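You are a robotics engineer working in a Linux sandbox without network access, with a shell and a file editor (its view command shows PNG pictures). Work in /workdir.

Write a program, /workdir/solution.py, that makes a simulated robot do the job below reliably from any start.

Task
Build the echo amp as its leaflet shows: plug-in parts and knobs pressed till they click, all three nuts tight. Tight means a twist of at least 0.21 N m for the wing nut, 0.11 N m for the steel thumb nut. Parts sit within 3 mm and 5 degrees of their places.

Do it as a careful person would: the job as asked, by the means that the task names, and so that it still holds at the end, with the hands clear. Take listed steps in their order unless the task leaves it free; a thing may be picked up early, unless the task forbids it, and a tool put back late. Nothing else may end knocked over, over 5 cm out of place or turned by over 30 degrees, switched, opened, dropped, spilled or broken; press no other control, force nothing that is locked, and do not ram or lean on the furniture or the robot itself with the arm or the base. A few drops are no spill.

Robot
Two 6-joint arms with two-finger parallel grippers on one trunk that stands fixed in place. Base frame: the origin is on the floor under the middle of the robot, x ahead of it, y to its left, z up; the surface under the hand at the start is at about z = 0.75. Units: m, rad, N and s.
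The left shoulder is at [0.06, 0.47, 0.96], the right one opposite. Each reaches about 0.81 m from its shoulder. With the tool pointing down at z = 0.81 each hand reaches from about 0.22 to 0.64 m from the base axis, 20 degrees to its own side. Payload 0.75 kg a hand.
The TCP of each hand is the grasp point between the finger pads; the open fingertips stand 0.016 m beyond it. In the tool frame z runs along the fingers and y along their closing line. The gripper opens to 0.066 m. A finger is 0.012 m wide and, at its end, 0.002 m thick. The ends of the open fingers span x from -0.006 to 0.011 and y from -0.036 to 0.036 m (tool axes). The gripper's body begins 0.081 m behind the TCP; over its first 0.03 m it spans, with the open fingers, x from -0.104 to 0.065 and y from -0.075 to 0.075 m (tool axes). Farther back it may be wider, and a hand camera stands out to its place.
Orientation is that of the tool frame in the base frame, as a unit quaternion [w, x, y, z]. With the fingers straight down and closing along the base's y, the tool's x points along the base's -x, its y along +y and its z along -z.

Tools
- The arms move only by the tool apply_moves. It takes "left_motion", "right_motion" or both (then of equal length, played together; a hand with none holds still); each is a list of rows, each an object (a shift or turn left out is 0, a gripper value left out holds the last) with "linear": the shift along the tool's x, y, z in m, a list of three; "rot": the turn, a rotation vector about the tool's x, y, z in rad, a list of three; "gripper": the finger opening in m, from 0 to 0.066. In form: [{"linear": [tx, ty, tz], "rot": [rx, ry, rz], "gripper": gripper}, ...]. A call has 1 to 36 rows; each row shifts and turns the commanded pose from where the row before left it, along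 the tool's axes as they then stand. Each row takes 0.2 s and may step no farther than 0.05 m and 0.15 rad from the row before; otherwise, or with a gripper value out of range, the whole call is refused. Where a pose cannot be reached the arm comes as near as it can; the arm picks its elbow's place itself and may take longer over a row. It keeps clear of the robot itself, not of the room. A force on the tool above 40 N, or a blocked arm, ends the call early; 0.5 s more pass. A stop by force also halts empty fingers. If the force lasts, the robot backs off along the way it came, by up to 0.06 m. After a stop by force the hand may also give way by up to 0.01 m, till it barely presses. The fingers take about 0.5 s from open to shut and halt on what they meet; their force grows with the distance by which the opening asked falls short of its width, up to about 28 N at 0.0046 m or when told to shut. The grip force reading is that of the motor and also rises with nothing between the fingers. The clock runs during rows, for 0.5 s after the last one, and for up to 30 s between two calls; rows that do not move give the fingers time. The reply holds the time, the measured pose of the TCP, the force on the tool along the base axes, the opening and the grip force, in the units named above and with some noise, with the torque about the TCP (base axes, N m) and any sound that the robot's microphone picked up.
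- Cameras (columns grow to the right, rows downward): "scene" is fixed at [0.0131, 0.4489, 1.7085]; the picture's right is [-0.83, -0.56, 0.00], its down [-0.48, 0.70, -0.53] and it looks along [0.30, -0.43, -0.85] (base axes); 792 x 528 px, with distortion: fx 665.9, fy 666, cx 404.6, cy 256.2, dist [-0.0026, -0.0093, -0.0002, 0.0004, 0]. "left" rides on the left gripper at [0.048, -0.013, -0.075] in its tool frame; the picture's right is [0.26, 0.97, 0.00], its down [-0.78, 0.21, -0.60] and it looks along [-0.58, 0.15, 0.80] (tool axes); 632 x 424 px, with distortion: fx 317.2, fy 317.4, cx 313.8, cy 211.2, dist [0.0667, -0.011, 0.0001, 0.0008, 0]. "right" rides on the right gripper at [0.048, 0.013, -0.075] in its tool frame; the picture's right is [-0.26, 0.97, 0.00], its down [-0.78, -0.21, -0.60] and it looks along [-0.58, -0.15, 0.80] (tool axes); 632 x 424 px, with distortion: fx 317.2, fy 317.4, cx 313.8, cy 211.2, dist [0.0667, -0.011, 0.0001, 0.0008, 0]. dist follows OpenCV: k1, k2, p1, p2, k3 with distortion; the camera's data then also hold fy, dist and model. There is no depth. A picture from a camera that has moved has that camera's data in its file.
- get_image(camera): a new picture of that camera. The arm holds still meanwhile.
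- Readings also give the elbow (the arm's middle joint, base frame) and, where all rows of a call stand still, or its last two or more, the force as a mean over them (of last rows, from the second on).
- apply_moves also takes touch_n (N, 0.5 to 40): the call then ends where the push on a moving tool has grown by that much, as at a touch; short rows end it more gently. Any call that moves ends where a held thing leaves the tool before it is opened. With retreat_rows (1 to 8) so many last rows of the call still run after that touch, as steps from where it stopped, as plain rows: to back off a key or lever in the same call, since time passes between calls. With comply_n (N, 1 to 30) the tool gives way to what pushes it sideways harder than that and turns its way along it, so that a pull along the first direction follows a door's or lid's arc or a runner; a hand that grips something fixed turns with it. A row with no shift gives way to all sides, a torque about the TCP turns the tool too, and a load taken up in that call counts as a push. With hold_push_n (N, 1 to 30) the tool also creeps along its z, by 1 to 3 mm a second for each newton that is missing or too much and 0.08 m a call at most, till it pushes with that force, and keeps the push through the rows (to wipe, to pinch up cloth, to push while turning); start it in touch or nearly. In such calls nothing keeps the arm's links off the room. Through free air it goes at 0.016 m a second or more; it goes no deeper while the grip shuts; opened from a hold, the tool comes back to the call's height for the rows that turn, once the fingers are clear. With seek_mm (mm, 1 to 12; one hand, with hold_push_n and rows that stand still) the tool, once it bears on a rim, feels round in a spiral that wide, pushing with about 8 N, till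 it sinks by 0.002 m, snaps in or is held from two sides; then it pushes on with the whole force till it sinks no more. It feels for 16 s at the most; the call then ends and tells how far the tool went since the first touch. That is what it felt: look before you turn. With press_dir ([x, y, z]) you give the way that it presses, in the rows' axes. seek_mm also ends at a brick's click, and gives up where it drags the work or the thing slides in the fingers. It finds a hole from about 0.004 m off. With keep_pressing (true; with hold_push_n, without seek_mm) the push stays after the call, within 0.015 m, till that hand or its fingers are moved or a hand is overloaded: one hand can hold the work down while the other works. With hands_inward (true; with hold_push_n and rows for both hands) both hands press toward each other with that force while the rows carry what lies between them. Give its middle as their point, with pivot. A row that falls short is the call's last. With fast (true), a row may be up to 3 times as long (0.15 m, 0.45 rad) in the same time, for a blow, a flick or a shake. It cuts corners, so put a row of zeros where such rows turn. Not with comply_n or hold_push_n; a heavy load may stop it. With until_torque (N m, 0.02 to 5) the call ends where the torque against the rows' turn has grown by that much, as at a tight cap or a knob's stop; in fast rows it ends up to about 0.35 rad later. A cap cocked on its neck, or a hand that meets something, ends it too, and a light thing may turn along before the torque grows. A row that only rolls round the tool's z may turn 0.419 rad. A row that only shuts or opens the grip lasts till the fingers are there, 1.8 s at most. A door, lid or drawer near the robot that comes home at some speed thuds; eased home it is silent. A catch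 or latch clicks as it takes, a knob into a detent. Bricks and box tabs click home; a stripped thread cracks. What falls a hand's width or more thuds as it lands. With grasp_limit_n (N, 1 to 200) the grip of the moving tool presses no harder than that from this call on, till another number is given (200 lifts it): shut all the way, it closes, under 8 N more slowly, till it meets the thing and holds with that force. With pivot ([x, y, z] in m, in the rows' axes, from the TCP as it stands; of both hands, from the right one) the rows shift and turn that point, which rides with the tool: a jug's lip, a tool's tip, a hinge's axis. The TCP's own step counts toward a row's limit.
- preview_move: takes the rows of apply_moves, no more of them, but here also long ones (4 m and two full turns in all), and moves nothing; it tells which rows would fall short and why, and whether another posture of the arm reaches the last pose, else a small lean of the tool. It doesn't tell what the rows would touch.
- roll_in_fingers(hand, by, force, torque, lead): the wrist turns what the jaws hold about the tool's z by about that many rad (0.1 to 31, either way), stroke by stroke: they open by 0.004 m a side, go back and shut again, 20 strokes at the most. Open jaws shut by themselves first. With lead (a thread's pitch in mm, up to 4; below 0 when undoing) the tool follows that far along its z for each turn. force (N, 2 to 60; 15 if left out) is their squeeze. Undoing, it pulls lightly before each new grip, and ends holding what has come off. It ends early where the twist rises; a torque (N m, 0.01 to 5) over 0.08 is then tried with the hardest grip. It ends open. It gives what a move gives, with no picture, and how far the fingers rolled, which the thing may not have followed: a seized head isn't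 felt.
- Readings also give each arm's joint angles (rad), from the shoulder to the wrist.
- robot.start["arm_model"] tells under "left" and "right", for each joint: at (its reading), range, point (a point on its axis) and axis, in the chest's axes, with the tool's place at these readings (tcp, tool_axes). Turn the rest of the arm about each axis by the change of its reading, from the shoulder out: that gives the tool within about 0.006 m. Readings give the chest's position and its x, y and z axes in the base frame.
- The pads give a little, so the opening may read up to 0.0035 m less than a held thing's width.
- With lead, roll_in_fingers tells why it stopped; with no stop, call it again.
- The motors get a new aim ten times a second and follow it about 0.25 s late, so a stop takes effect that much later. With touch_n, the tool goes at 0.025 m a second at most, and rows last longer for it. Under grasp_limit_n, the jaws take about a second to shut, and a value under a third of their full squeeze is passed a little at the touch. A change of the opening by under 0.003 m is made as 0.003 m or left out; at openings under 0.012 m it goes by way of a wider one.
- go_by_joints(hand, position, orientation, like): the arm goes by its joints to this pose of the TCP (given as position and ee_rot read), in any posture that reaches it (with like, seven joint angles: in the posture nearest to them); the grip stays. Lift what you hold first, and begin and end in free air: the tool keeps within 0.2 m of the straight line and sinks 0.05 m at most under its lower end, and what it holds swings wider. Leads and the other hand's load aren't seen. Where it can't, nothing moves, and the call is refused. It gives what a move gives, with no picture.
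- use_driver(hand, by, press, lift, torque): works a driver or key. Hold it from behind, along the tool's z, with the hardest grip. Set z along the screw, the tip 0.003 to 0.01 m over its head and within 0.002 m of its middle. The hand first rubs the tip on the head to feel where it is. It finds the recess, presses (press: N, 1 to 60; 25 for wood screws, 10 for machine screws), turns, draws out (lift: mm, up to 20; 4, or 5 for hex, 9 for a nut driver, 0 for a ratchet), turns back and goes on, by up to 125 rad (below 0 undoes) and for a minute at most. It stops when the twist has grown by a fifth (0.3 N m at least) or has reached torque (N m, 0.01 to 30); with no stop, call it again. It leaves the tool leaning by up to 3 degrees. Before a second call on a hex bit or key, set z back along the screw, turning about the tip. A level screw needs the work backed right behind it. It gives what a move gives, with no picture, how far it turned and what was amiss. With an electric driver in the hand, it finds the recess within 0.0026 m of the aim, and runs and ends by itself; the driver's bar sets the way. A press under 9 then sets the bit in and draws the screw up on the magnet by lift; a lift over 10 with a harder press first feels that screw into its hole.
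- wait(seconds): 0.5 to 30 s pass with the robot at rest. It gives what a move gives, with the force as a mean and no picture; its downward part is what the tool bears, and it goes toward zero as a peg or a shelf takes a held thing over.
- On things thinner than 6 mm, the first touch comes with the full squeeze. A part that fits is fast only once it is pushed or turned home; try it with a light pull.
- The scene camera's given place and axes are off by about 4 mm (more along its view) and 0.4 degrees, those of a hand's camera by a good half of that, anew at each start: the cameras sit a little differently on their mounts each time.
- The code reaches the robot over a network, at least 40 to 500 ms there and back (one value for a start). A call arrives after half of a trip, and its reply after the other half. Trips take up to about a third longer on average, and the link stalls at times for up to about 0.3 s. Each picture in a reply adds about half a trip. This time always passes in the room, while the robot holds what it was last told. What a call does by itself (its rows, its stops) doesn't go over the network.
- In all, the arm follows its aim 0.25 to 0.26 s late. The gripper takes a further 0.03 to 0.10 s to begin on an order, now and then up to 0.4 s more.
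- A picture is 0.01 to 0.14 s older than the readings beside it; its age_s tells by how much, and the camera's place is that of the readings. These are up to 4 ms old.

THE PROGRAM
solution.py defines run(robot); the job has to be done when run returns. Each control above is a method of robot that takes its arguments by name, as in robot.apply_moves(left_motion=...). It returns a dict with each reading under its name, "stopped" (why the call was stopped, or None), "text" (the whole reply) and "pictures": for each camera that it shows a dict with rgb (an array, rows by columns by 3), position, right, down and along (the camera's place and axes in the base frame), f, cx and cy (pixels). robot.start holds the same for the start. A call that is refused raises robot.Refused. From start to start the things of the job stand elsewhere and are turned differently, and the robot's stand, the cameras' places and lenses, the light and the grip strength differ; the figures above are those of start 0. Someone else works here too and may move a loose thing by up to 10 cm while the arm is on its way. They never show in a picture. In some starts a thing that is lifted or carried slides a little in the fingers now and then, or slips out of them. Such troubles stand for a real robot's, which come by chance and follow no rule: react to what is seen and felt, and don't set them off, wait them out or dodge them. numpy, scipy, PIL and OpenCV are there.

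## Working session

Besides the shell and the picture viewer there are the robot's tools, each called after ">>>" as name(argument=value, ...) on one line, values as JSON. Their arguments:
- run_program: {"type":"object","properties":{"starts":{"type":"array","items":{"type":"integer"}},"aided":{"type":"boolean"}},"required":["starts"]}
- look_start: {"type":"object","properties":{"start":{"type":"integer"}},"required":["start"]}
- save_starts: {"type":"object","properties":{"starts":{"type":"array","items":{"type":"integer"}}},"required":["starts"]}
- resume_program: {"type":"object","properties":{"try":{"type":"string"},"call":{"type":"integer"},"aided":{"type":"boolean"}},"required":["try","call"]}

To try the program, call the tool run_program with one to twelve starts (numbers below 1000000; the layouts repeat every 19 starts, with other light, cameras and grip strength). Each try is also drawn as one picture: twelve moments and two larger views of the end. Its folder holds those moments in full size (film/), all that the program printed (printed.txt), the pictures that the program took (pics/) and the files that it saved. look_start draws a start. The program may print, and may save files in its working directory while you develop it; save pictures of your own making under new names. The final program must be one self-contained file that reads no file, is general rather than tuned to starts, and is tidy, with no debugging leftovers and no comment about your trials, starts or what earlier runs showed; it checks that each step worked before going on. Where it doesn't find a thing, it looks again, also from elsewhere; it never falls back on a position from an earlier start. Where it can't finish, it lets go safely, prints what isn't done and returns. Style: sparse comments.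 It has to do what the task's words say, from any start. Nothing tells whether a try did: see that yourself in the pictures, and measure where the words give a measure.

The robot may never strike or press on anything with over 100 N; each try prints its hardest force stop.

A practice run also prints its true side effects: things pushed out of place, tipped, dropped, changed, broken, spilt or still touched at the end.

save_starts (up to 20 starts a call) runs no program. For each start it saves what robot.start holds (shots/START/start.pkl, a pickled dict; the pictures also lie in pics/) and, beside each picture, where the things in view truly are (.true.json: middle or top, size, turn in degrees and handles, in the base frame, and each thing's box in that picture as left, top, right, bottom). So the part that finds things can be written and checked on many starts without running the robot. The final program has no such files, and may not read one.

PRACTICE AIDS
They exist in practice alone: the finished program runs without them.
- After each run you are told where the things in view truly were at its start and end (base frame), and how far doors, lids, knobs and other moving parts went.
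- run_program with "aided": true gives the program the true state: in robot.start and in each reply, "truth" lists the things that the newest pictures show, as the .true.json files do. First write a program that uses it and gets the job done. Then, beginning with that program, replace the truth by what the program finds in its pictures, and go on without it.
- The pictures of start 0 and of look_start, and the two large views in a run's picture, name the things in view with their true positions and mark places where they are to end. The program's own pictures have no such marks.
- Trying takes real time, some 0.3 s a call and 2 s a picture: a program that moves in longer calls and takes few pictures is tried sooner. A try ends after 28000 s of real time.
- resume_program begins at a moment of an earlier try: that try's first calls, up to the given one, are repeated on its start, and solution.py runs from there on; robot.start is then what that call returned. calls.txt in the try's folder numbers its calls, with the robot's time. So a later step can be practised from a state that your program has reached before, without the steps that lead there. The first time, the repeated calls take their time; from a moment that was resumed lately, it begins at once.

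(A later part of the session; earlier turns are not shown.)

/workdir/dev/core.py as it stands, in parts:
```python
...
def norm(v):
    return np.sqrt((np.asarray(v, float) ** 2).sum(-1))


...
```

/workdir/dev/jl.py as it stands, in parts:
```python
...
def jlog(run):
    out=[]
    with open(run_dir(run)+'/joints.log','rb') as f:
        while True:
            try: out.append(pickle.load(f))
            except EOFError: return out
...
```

```bash
cd /workdir/runs; ls 054_start52; cat 054_start52/printed.txt | tail -5; grep -h -m3 'left the tool' 05*/log.txt | cut -c1-260 | head -8
```

```text
calls.txt
f1.state
f2.state
f3.state
f4.state
f5.state
film
film.png
joints.log
log.txt
pics
printed.txt
s1_0.state
s2_0.state
s3_0.state
s4_0.state
s5_0.state
s6_0.state
s6_1.state
s6_2.state
s6_3.state
s6_4.state
solution.py
tour1.pkl
tour2.pkl
tour3.pkl
tour4.pkl
tour5.pkl
views
#542 v67 s6 the grip missed the main board [take:1808 < lift:1977 < fetch:1989 < ins]
#625 v70 s6 the grip missed the main board [take:1808 < lift:1977 < fetch:1989 < ins]
#689 v70 s6 no main board is in sight [pick:2219 < fill:2224 < work:2252]
#752 v70 s6 no main board is in sight [pick:2219 < fill:2224 < work:2252]
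undone 15 wall 16 cpu 140
    #770 ap t=905.8 stopped in row 1 (right hand): the held thing left the tool; the commanded pose is now the []
FAIL Stopped('stopped in row 1 (right hand): the held thing left the tool; the commanded pose is now the measured one') call:990 < follow:1007 < steer:1724 < travel:1711 < enter:1982 < insert:2019 < fill:2204 < work:2225
Setback: stopped in row 1 (right hand): the held thing left the tool; the commanded pose is now the measured one.
    #446 ap t=519.0 stopped in row 24 (right hand): the held thing left the tool; the commanded pose is now th []
FAIL Stopped('stopped in row 24 (right hand): the held thing left the tool; the commanded pose is now the measured one') call:990 < follow:1007 < steer:1724 < travel:1711 < enter:1982 < insert:2019 < fill:2204 < work:2225
Setback: stopped in row 24 (right hand): the held thing left the tool; the commanded pose is now the measured one.
    #123 go t=219.7 stopped (left hand): the held thing left the tool; the commanded pose is now the measured  []
    #74 ap t=148.8 stopped in row 6 (left hand): the held thing left the tool; the commanded pose is now the  []
```

```bash
cd /workdir/runs; for s in 39 42 46 56; do echo "## $s"; awk '/===== 15/{p=1} /===== 17/{p=0} p' 054_start$s/log.txt | grep -E 'stroke|FAIL|=====' | cut -c1-120 | awk '{ if ($1=="stroke" && $2>0 && $2<6) next; print }' | sed 's/  */ /g' | head -30; done
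```

```text
## 39
===== 15 thumb nut
 stroke 0 [0.3 4.4] 0.1 [ -9. -4. -4. -10. -6. -9. -6.] 0.0 T z820.0 y155
 stroke 6 [0.2 2. ] 0.086 [ 3. -5. -2. 3. 1. -1. -1.] 0.0 T z818.0 y160
 stroke 7 [0.2 1.5] 0.085 [ 3. -1. 3. -1. 1. 0. -3.] 0.0 T z818.0 y-20
 stroke 8 [0.2 1.4] 0.085 [ 4. -7. 0. 2. 1. 3. 1.] 0.0 T z817.0 y160
 stroke 9 [0.3 1.4] 0.085 [-2. -3. -0. -0. 3. -1. 4.] 0.0 T z817.0 y-19
 stroke 10 [0.3 0.8] 0.085 [-1. 1. -3. -3. -3. 3. 5.] 0.0 T z816.0 y162
 stroke 11 [0.1 0.4] 0.085 [ 0. 0. -4. 3. 4. -3. 0.] 0.0 T z816.0 y-18
 stroke 12 [0.2 0.3] 0.085 [ 6. 8. 10. 6. 13. 7.] 0.27 T z816.0 y-45
 stroke 13 [0.1 0.3] 0.085 [ 9. 9. 10. 8. 8. 11.] 0.58 T z816.0 y-47
 stroke 14 [0.1 0.4] 0.085 [10. 11. 17. 8. 16. 14.] 1.01 T z816.0 y-49
===== 16 thumb nut
 stroke 0 [0.3 4.3] 0.1 [-7. -9. -2. -4. -9. -1. 1.] 0.0 T z820.0 y70
 stroke 6 [0.1 2.9] 0.077 [-5. -0. -5. -4. -1. -1. -0.] 0.0 T z818.0 y64
 stroke 7 [0.1 2.5] 0.073 [ 2. 3. -2. -1. 1. 7. 0.] 0.0 T z818.0 y-116
 stroke 8 [0.1 2. ] 0.075 [-1. 4. -0. 2. 5. -1. 2.] 0.0 T z817.0 y64
 stroke 9 [0.1 1.7] 0.077 [-4. 2. -1. -2. -3. 3. -4.] 0.0 T z817.0 y-116
 stroke 10 [0.3 0.8] 0.075 [-4. 2. -1. 0. 3. -1. 3.] 0.0 T z816.0 y64
 stroke 11 [0.3 0.4] 0.075 [ 3. -3. -1. 2. -5. 1. 12.] 0.0 T z816.0 y-116
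 stroke 12 [0.2 0.3] 0.075 [17. 4. 12. 11. 8. 16.] 0.38 T z816.0 y-127
 stroke 13 [0.2 0.3] 0.075 [16. 3. 11. 17. 4. 17.] 0.76 T z816.0 y-129
 stroke 14 [0.2 0.3] 0.075 [16. 3. 8. 11. 6. 17.] 1.1 T z816.0 y-131
## 42
===== 15 thumb nut
 stroke 0 [0.5 4.4] 0.1 [ -1. -3. -2. -10. -5. -6. -7.] 0.0 T z820.0 y46
 stroke 6 [0. 2.7] 0.029 [ 0. 0. -2. -1. -1. 1. 3.] 0.0 T z818.0 y41
 stroke 7 [0. 2.3] 0.029 [ 5. -2. 1. -1. 2. 0. -1.] 0.0 T z818.0 y-140
 stroke 8 [0.1 1.9] 0.03 [ 0. 0. 2. 1. -3. -1. 3.] 0.0 T z817.0 y39
 stroke 9 [0.3 1.2] 0.031 [-4. -1. 1. 0. 0. 3. -0.] 0.0 T z817.0 y-142
 stroke 10 [0.2 0.7] 0.031 [ 1. -1. 0. 1. 1. 1. 5.] 0.0 T z816.0 y38
 stroke 11 [0.2 0.3] 0.031 [ 8. -1. 2. 1. -3. 3. 12.] 0.0 T z816.0 y-142
 stroke 12 [0.2 0.4] 0.031 [ 9. 20. 13. 5. 8. 17.] 0.41 T z816.0 y-151
 stroke 13 [0.2 0.5] 0.031 [13. 11. 8. 18. 11. 16.] 0.85 T z816.0 y-153
 stroke 14 [0.2 0.4] 0.031 [17. 13. 10. 19. 12. 23.] 1.37 T z816.0 y-155
===== 16 thumb nut
 stroke 0 [0.1 4.3] 0.1 [-4. 3. 1. 1. -0. -0. 1.] 0.0 T z820.0 y-135
 stroke 6 [0.1 2.4] 0.096 [ 2. -2. -4. -3. 3. 1. -0.] 0.0 T z818.0 y-133
 stroke 7 [0. 2.] 0.095 [ 2. -3. -0. -0. -7. 2. -2.] 0.0 T z818.0 y48
 stroke 8 [0. 1.6] 0.094 [-1. 2. 6. -0. -2. 5. 2.] 0.0 T z817.0 y-132
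 stroke 9 [0. 1.] 0.094 [-4. 5. 3. -1. -3. -2. 5.] 0.0 T z817.0 y48
 stroke 10 [0. 0.5] 0.094 [-2. -2. -6. -2. -3. 0. -1.] 0.0 T z816.0 y-131
 stroke 11 [0.1 0.4] 0.094 [ 5. 4. 4. -1. 2. -3.] 0.05 T z816.0 y125
 stroke 12 [0. 0.1] 0.094 [-1. -0. -2. 3. 8. 3.] 0.11 T z816.0 y34
 stroke 13 [0. 0.1] 0.094 [15. 13. 13. 11. 14. 5.] 0.51 T z816.0 y24
 stroke 14 [0. 0.1] 0.094 [ 7. 7. 11. 8. 10. 3.] 0.77 T z816.0 y22
 stroke 15 [0. 0.1] 0.094 [ 8. 10. 11. 4. 11. 4.] 1.04 T z816.0 y20
## 46
===== 15 thumb nut
 stroke 0 [0.4 4.1] 0.1 [-8. -4. -7. -2. -4. -6. -5.] 0.0 T z820.0 y-151
 stroke 6 [0.1 1.9] 0.077 [-1. -0. 2. 5. 3. -4. -3.] 0.0 T z818.0 y-147
 stroke 7 [0.4 1.9] 0.077 [ 1. -2. 1. 0. -2. 1. 3.] 0.0 T z818.0 y33
 stroke 8 [0.3 1.6] 0.077 [ 1. -1. -0. 0. -0. 1. -3.] 0.0 T z817.0 y-147
 stroke 9 [0.2 1.3] 0.077 [-3. -4. 1. -1. -3. -3. -1.] 0.0 T z817.0 y34
 stroke 10 [0.2 0.8] 0.077 [ 3. -3. 2. 2. -0. 1. -3.] 0.0 T z816.0 y-146
 stroke 11 [0.4 0.4] 0.077 [-2. -2. -2. 4. -1. -1. 4.] 0.0 T z816.0 y34
 stroke 12 [0.3 0.3] 0.077 [14. 13. 14. 10. 11. 12.] 0.42 T z816.0 y10
 stroke 13 [0.3 0.2] 0.077 [ 7. 11. 7. 10. 5. 8.] 0.68 T z816.0 y8
 stroke 14 [0.3 0.1] 0.077 [11. 18. 10. 16. 14. 12.] 1.14 T z816.0 y6
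===== 16 thumb nut
 stroke 0 [0.3 4.4] 0.1 [-2. -5. -6. -4. -4. -4. -1.] 0.0 T z820.0 y104
 stroke 6 [0.2 2.7] 0.065 [ 2. -2. 5. -2. -1. -1. -1.] 0.0 T z818.0 y104
 stroke 7 [0.1 2.3] 0.064 [ 2. 2. -5. 3. 2. -1. -2.] 0.0 T z818.0 y-76
 stroke 8 [0.2 1.9] 0.065 [-3. -3. -3. 2. 3. -4. -0.] 0.0 T z817.0 y105
 stroke 9 [0.2 1.2] 0.063 [-1. 3. -1. 5. -4. -0. -0.] 0.0 T z817.0 y-76
 stroke 10 [0.2 0.6] 0.063 [ 1. 7. 2. 1. -2. 1. -2.] 0.0 T z816.0 y104
 stroke 11 [0.2 0.4] 0.063 [2. 4. 4. 4. 1. 1.] 0.09 T z816.0 y0
 stroke 12 [0.2 0.2] 0.063 [ 4. -3. -3. 5. 15. 16.] 0.27 T z816.0 y-92
 stroke 13 [0.2 0.1] 0.063 [12. 13. 10. 8. 8. 11.] 0.62 T z816.0 y-97
 stroke 14 [0.4 0.3] 0.063 [19. 13. 17. 15. 5. 14.] 1.08 T z816.0 y-99
## 56
===== 15 thumb nut
 stroke 0 [0.5 2.7] 0.1 [-10. -4. -3. -6. -4. -6. -8.] 0.0 T z820.0 y165
 stroke 6 [0.1 2.1] 0.077 [-0. -2. -1. -1. -6. 2. 0.] 0.0 T z818.0 y178
 stroke 7 [0.1 1.7] 0.074 [-2. 2. -2. 1. -3. 1. -1.] 0.0 T z818.0 y-1
 stroke 8 [0.3 1.7] 0.074 [-1. 2. 5. 2. 3. -1. -3.] 0.0 T z817.0 y180
 stroke 9 [0.3 1.3] 0.074 [-3. -4. 4. 3. 1. -1. 1.] 0.0 T z817.0 y0
 stroke 10 [0.3 1. ] 0.074 [-0. 3. 2. 2. -2. -4. -0.] 0.0 T z816.0 y-179
 stroke 11 [0.3 0.7] 0.074 [-4. -1. 4. 2. 5. 0. 2.] 0.0 T z816.0 y2
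FAIL Stopped('stopped (left hand): the held thing left the tool; the commanded pose is now the measured one') call:996 <
===== 15 thumb nut
FAIL Failed('the thumb nut is not in its place') give_up:1480 < regrip:2099 < screw:2111 < fill:2231 < work:2252
===== 15 thumb nut
 stroke 0 [0. 4.6] 0.1 [-1. -3. 5. 1. -2. -4. -2.] 0.0 T z816.0 y-26
FAIL Overloaded('stopped (left hand): the force on the tool passed its limit at 99 N (the readings are from after the st
===== 15 thumb nut
FAIL Failed('the thumb nut is not in its place') give_up:1480 < regrip:2099 < screw:2111 < fill:2231 < work:2252
```

```bash
cd /workdir/dev; grep -n -B8 -A2 'at 99 N' ../runs/054_start56/log.txt | cut -c1-230 | head -24; cat jl.py | head -20
```

```text
414-  v216 l|thumb 0.86/66 0.2 0.0
415-  v217 l|thumb 0.96/47 0.7 2.1
416-  v218 l|hood 0.92/95 0.2 0.0|chass NO 0.38/3 0.0 0.0|tone  NO 0.53/9 0.0 0.0|thumb 0.88/44 0.2 0.5
417-  v219 l|hood 0.87/80 0.2 0.0|tone  0.79/15 0.1 0.0|thumb 0.88/42 0.0 0.1
418-   enter 0 1 [ 0.3  13.44] [0.78 8.04] [0. 0. 0.] [-1.   1.2  8.5]
419-  v220 l|hood 0.97/289 0.3 0.1|chass 1.00/44 0.1 0.0|tone  0.76/62 0.0 0.0|thumb NO 0.50/40 0.0 0.0
420-  v221 l|hood 0.82/72 0.1 0.1|tone  0.86/19 0.1 0.0|thumb NO 0.27/21 0.0 0.0
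421-   stroke 0 [0.  4.6] 0.1 [-1. -3.  5.  1. -2. -4. -2.] 0.0 T z816.0 y-26
422:    #1566 go t=1955.7 stopped (left hand): the force on the tool passed its limit at 99 N (the readings are from []
423-
424:FAIL Overloaded('stopped (left hand): the force on the tool passed its limit at 99 N (the readings are from after the stop); the commanded pose is now the measured one') call:996 < go:1033 < twist:1080 < screw:2117 < fill:2231
425-SAVED f6 call 1566 t 1955.7
426:Setback: stopped (left hand): the force on the tool passed its limit at 99 N (the readings are from after the stop); the commanded pose is now the measured one.
427-|thum 0.86 0.72 0.01|thum 0.86 0.72 0.01SAVED s15_6 call 1630 t 2037.5
428-===== 15 thumb nut
import sys;sys.path.insert(0,'/workdir/dev')
from show import *
def jlog(run):
    out=[]
    with open(run_dir(run)+'/joints.log','rb') as f:
        while True:
            try: out.append(pickle.load(f))
            except EOFError: return out
if __name__=='__main__':
    L=jlog(sys.argv[1]);a,b=float(sys.argv[2]),float(sys.argv[3])
    for e in L:
        if a<=e['t']<=b: print(e['t'],e['hand'][0],e['control'][:2],apply(e['T'],PINCH).round(1),'tilt',round(180-tilt_of(e['T'])/DEG),'gap',round(e['gap'],1),'F',e['F'].round(),'lag',((e['aim']-e['q'])*1e3).round().astype(int),e['held'] or '',e['stop'] or '')
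```

```bash
cd /workdir/dev; python3 jl.py 054_start56 1944 1957 | cut -c1-130; python3 - <<'E'
import sys;sys.argv=['x']
from jl import *
# durations of go calls against distance
L=jlog('054_start39');rows=[]
for a,b in zip(L,L[1:]):
    if b['control'][:2]=='go' and a['hand']==b['hand']: rows.append((norm(b['T'][:3,3]-a['T'][:3,3]),np.abs(b['q']-a['q']).max(),b['t']-a['t']))
rows=np.array(rows)
for lo,hi in((0,2),(2,6),(6,15),(15,30),(30,60)):
    m=(rows[:,0]>=lo)&(rows[:,0]<hi)&(rows[:,1]<.2);print(lo,hi,m.sum(),np.percentile(rows[m,2],[10,50]))
E
```

```text
1944.1 l go [434.1 246.6 825. ] tilt 3 gap 12.7 F [-6.  4. 13.] lag [  1   7   1   1 -10   6] thumb nut 
1945.2 l go [435.5 245.4 825. ] tilt 3 gap 12.7 F [-2.  2. 14.] lag [ 2  7  0  1 -7  8] thumb nut 
1947.0 l ap [435.2 245.1 825.5] tilt 3 gap 25.7 F [-2.  2.  0.] lag [  3   8   2   1 -10  10]  
1950.2 l go [430.3 241.8 818.1] tilt 3 gap 25.7 F [-2.  2.  1.] lag [ 2 -7 -2  0 -1 -1]  
1951.2 l go [432.5 242.  833.3] tilt 3 gap 25.7 F [ 2. -1. -7.] lag [  2 -28 -16   0   8   0]  
1952.1 l go [431.9 243.5 819.2] tilt 0 gap 25.7 F [0. 0. 4.] lag [-4 -5  1  9 -6 -9]  
1953.1 l ap [432.7 244.  818.6] tilt 0 gap 12.9 F [ 1. -1.  4.] lag [-4 -7  1  3 -3 -1]  
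1954.2 l go [432.2 244.5 818.2] tilt 0 gap 12.7 F [ 5. -3.  5.] lag [-4 -7 -1  4  2 12] thumb nut 
1955.7 l go [442.8 235.9 848. ] tilt 4 gap 6.9 F [ 1. -2.  2.] lag [0 0 0 0 0 0] thumb nut stopped (left hand): the force on the t
1956.7 l ap [450.7 244.2 848.4] tilt 5 gap 16.6 F [ 7. -5. -4.] lag [-24   1   0  -2  11 -31]  
0 2 87 [0.9 0.9]
2 6 95 [0.9 1.2]
6 15 249 [0.9 1. ]
15 30 111 [0.9 1. ]
30 60 32 [1. 1.]
```

```bash
cd /workdir/dev; grep -n -B9 -A3 'heard: pop' ../runs/054_start40/log.txt | cut -c1-170; t=$(grep 'heard: pop' ../runs/054_start40/log.txt | head -1 | sed 's/.*t=\([0-9.]*\).*/\1/'); python3 jl.py 054_start40 $(python3 -c "print($t-14,$t+2)") | cut -c1-130; grep -c pop ../runs/05*/log.txt | grep -v ':0'
```

```text
275-   stuck [1.2  3.21] [-0.1 -1.8 11.2]
276-   enter 0 1 [0.23 7.24] [1.05 3.04] [0. 0. 0.] [ 3.   4.6 15.5]
277-  v147 r|main  0.74/292 0.5 0.0|chass 0.60/113 0.0 0.0|red m 0.72/71 0.1 0.1
278-   stuck [0.85 3.01] [ 2.1  3.6 11.9]
279-   stuck [0.8  2.87] [ 1.9  3.8 11.9]
280-   enter 1 1 [0.19 7.77] [0.61 0.39] [0. 0. 0.] [-4.7 -7.6 12.2]
281-    #886 go t=1118.5  ['heard: snap']
282-   press 7 [ 3.9  5.5 22.2] -0.9 heard: snap
283-   seat [ 0.85 -0.72]
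284:    #889 go t=1121.4  ['heard: pop']
285-  v148 r|main  0.72/379 0.8 0.4|chass 0.83/129 0.2 0.0|red m 0.84/134 0.3 0.3
286-   left True [0.28 0.03]
287-SAVED s14_1 call 890 t 1121.4
1108.0 r go [340.8  11.3 793.3] tilt 1 gap 4.4 F [-1.  0.  9.] lag [-2 -3  2  0 -8  1] red module 
1108.9 r go [340.9  11.2 793.2] tilt 1 gap 4.4 F [-0. -2. 11.] lag [ 0  5  7 -2 -5  7] red module 
1109.8 r go [341.  11. 793.] tilt 1 gap 4.4 F [ 3.  5. 16.] lag [ 2 12 13 -5 -3  7] red module 
1110.8 r go [339.4  10.9 806.9] tilt 4 gap 4.4 F [ 2.  3. -6.] lag [  1 -44  -6  -7  -4   5] red module 
1111.7 r go [341.7  10.  797.5] tilt 1 gap 4.4 F [2. 2. 3.] lag [ -1 -11   8   5 -13  -3] red module 
1113.1 r go [339.3  10.9 807.8] tilt 4 gap 4.4 F [ 2.  3. -6.] lag [  2 -39 -13 -10   3  11] red module 
1114.0 r go [341.5  10.  797.7] tilt 1 gap 4.4 F [1. 1. 4.] lag [-1 -7 -1  6 -4 -7] red module 
1114.9 r go [341.4  10.8 792.9] tilt 1 gap 4.4 F [ 2.  4. 12.] lag [ -1  -4   4   3 -10   3] red module 
1115.8 r go [341.5  10.7 792.8] tilt 1 gap 4.4 F [ 2.  4. 12.] lag [ 1  4  8  1 -6  3] red module 
1116.7 r go [341.1   9.5 790.3] tilt 1 gap 4.4 F [-5. -8. 12.] lag [ 1  7 13  3 -5  0] red module 
1117.5 r go [341.    9.4 790.2] tilt 1 gap 4.4 F [-3. -7. 13.] lag [ 1  9 13  3 -7  0] red module 
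1118.5 r go [341.1   9.1 789.3] tilt 1 gap 4.4 F [ 4.  6. 22.] lag [ 4 26 22  3  3  2] red module 
1119.3 r go [341.3   9.2 789.2] tilt 0 gap 4.4 F [-4. -8. 12.] lag [ 5  7 13 -4 -5  3] red module 
1120.5 r ap [339.8   8.6 783.9] tilt 0 gap 22.1 F [4. 6. 8.] lag [ 3  0  7 -4  2  1]  
1121.4 r go [339.4   9.  817.5] tilt 0 gap 22.6 F [ 1.  3. -6.] lag [  1 -43  -7  -1  -3   0]  
../runs/054_start40/log.txt:1
```

```bash
cd /workdir/dev; grep -B7 -A1 'knob is not in' ../runs/054_start53/log.txt | cut -c1-170 | head -12; grep -h 'press ' ../runs/054*/log.txt | grep snap | awk '{print $2}' | sort -n | uniq -c; grep -h -B3 'limit at 4' ../runs/054_start{47,53,39}/log.txt | cut -c1-130 | head -30
```

```text
PLAN knob left grip 0 19 tilt 0 at [276. 332. 750.] stop None cost 0.3 0.0s
  v266 l|knob 0.98/117 0.2 0.2
  v267 l|knob 0.97/120 0.1 0.2
  v268 l|knob 0.95/110 0.4 0.5
  v269 l|hood 0.92/55 0.5 0.1|tone  NO 0.09/1 0.0 0.0|knob 0.97/111 0.1 0.1
  v270 l|hood NO 0.45/25 0.0 0.0|knob 0.98/112 0.1 0.0

FAIL Failed('the knob is not in the fingers as it was') check_grip:1817 < enter:2013 < insert:2046 < fill:2229 < work:2252
SAVED f3 call 1766 t 2476.2
Setback: the knob is not in the fingers as it was.
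  v271 l|knob 0.97/119 3.1 0.1
     41 7
     29 10
      5 13
      1 16
   press 10 [  7.8 -11.2  24.8] -0.1 
   press 14 [ 3.3 -4.8 28.5] -0.3 
   press 18 [  8.1 -10.3  33.9] -0.3 
    #987 go t=1507.9 stopped (left hand): the force on the tool passed its limit at 40 N (the readings are from []
--
   press 10 [ 5.1 11.5 19. ] -0.2 
   press 14 [ 7.5 16.4 23.6] -0.2 
   press 18 [ 6.8 13.1 28.5] -0.2 
    #964 go t=1392.0 stopped (right hand): the force on the tool passed its limit at 40 N (the readings are fro []
--
PLAN capacitor right grip 18 16.0 tilt 40 at [ 516. -323.  758.] stop (array([450.,  70., 750.]), 0) cost 9.6 1.4s
  v117 r|capac 0.98/77 1.3 0.3
  v118 r|capac 0.95/81 0.2 0.2
    #709 ap t=904.2 stopped in row 1 (right hand): the force on the tool passed its limit at 40 N (the reading []
```

```bash
cd /workdir/dev; grep -E 'PLAN|limit at|berth|=====' ../runs/054_start54/log.txt | cut -c1-150 | grep -v '^FAIL\|^Setb' | head -20; t=$(grep 'limit at' ../runs/054_start54/log.txt | head -1 | sed 's/.*t=\([0-9.]*\).*/\1/'); python3 jl.py 054_start54 $(python3 -c "print($t-9,$t+12)") | cut -c1-130
```

```text
   berth [-60. -20.   0.] 20.2 stay 80.9 ['ring transformer']
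PLAN ring transformer left grip 1 56 tilt 8 at [314. -43. 750.] stop (array([310.,  90., 750.]), 0) cost 3.9 0.1s
   berth [0. 0. 0.] 17.6 stay 17.6 []
===== 2 ring transformer
PLAN ring transformer right grip 1 56 tilt 8 at [311.  90. 750.] stop None cost 1.2 0.0s
    #129 ap t=209.5 stopped in row 4 (right hand): the force on the tool passed its limit at 40 N (the reading []
    #130 ap t=211.2 stopped in row 5 (right hand): the force on the tool passed its limit at 40 N (the reading []
   berth [0. 0. 0.] 17.6 stay 17.6 []
===== 2 ring transformer
PLAN ring transformer right grip 1 56 tilt 8 at [311.  88. 750.] stop None cost 1.1 0.0s
    #215 ap t=341.5 stopped in row 3 (right hand): the force on the tool passed its limit at 40 N (the reading []
    #216 ap t=343.2 stopped in row 5 (right hand): the force on the tool passed its limit at 40 N (the reading []
   berth [0. 0. 0.] 17.6 stay 17.6 []
===== 2 ring transformer
PLAN ring transformer right grip 1 56 tilt 8 at [312.  86. 750.] stop None cost 1.1 0.0s
===== 3 clamp disc
PLAN clamp disc left grip 0 16 tilt 0 at [317. 175. 750.] stop (array([310.,  60., 750.]), 0) cost 4.0 0.1s
PLAN clamp disc right grip 1 16 tilt 8 at [312.  60. 750.] stop None cost 0.6 0.0s
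===== 4 wing nut
PLAN wing nut left grip 59 16 tilt 32 at [623. 192. 750.] stop (array([290.,  40., 750.]), 0) cost 26.6 0.7s
201.1 r go [310.9  88.6 775.4] tilt 8 gap 66.0 F [2. 4. 4.] lag [-2 -7  0  6 -4 -5]  
202.6 r go [310.   90.2 778.4] tilt 10 gap 66.0 F [ 5. 12. -3.] lag [  0 -32  -6  -4  -2   4]  
203.6 r go [311.7  89.3 763.5] tilt 8 gap 66.0 F [2. 4. 3.] lag [-1 -3 -7  6  1 -7]  
205.4 r ap [311.2  89.1 762. ] tilt 8 gap 55.1 F [ -5. -11.   5.] lag [-1 -5 -7  2  2 -2]  
206.4 r go [309.5  86.2 772.1] tilt 7 gap 55.1 F [  1.   3. -10.] lag [  1 -50 -28  -1   9   3] ring transformer 
207.5 r go [309.8  87.1 783.1] tilt 7 gap 55.1 F [  4.   8. -11.] lag [  0 -51 -23  -3   6   0] ring transformer 
209.5 r ap [305.   74.9 812.2] tilt 4 gap 55.1 F [ 3.  8. -0.] lag [0 0 0 0 0 0] ring transformer stopped in row 4 (right hand): t
211.2 r ap [300.6  65.2 831.8] tilt 3 gap 55.1 F [ 6. 12. -1.] lag [0 0 0 0 0 0] ring transformer stopped in row 5 (right hand): t
212.3 r go [300.4  64.8 852.4] tilt 3 gap 55.1 F [ 1.  2. -8.] lag [  0 -46 -17   0   3  -4] ring transformer 
213.3 r go [300.3  64.3 854.4] tilt 3 gap 55.1 F [-1. -1. -9.] lag [  0 -46 -23   0   8  -5] ring transformer 
215.1 r ap [310.1  86.9 783.7] tilt 8 gap 55.1 F [2. 3. 1.] lag [  1  -8 -18  -3   5   4] ring transformer 
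216.3 r go [310.7  90.3 788.1] tilt 10 gap 55.1 F [ -7. -17.  -3.] lag [  0 -23 -16  -3  -5   0] ring transformer 
217.5 r go [312.1  88.4 765.6] tilt 8 gap 55.1 F [1. 3. 1.] lag [ -2  -9 -11   8   1  -2] ring transformer 
218.5 r go [311.8  88.2 762.1] tilt 8 gap 55.1 F [-5. -9.  4.] lag [ -2  -5 -15   7   1  -2] ring transformer 
220.3 r ap [311.8  87.7 762. ] tilt 8 gap 66.0 F [2. 5. 0.] lag [ -2  -6 -12   8  -4  -2]  
221.4 r go [311.3  85.9 791.9] tilt 7 gap 66.0 F [ 1.  2. -6.] lag [  0 -42 -16   7   4  -6]  
```

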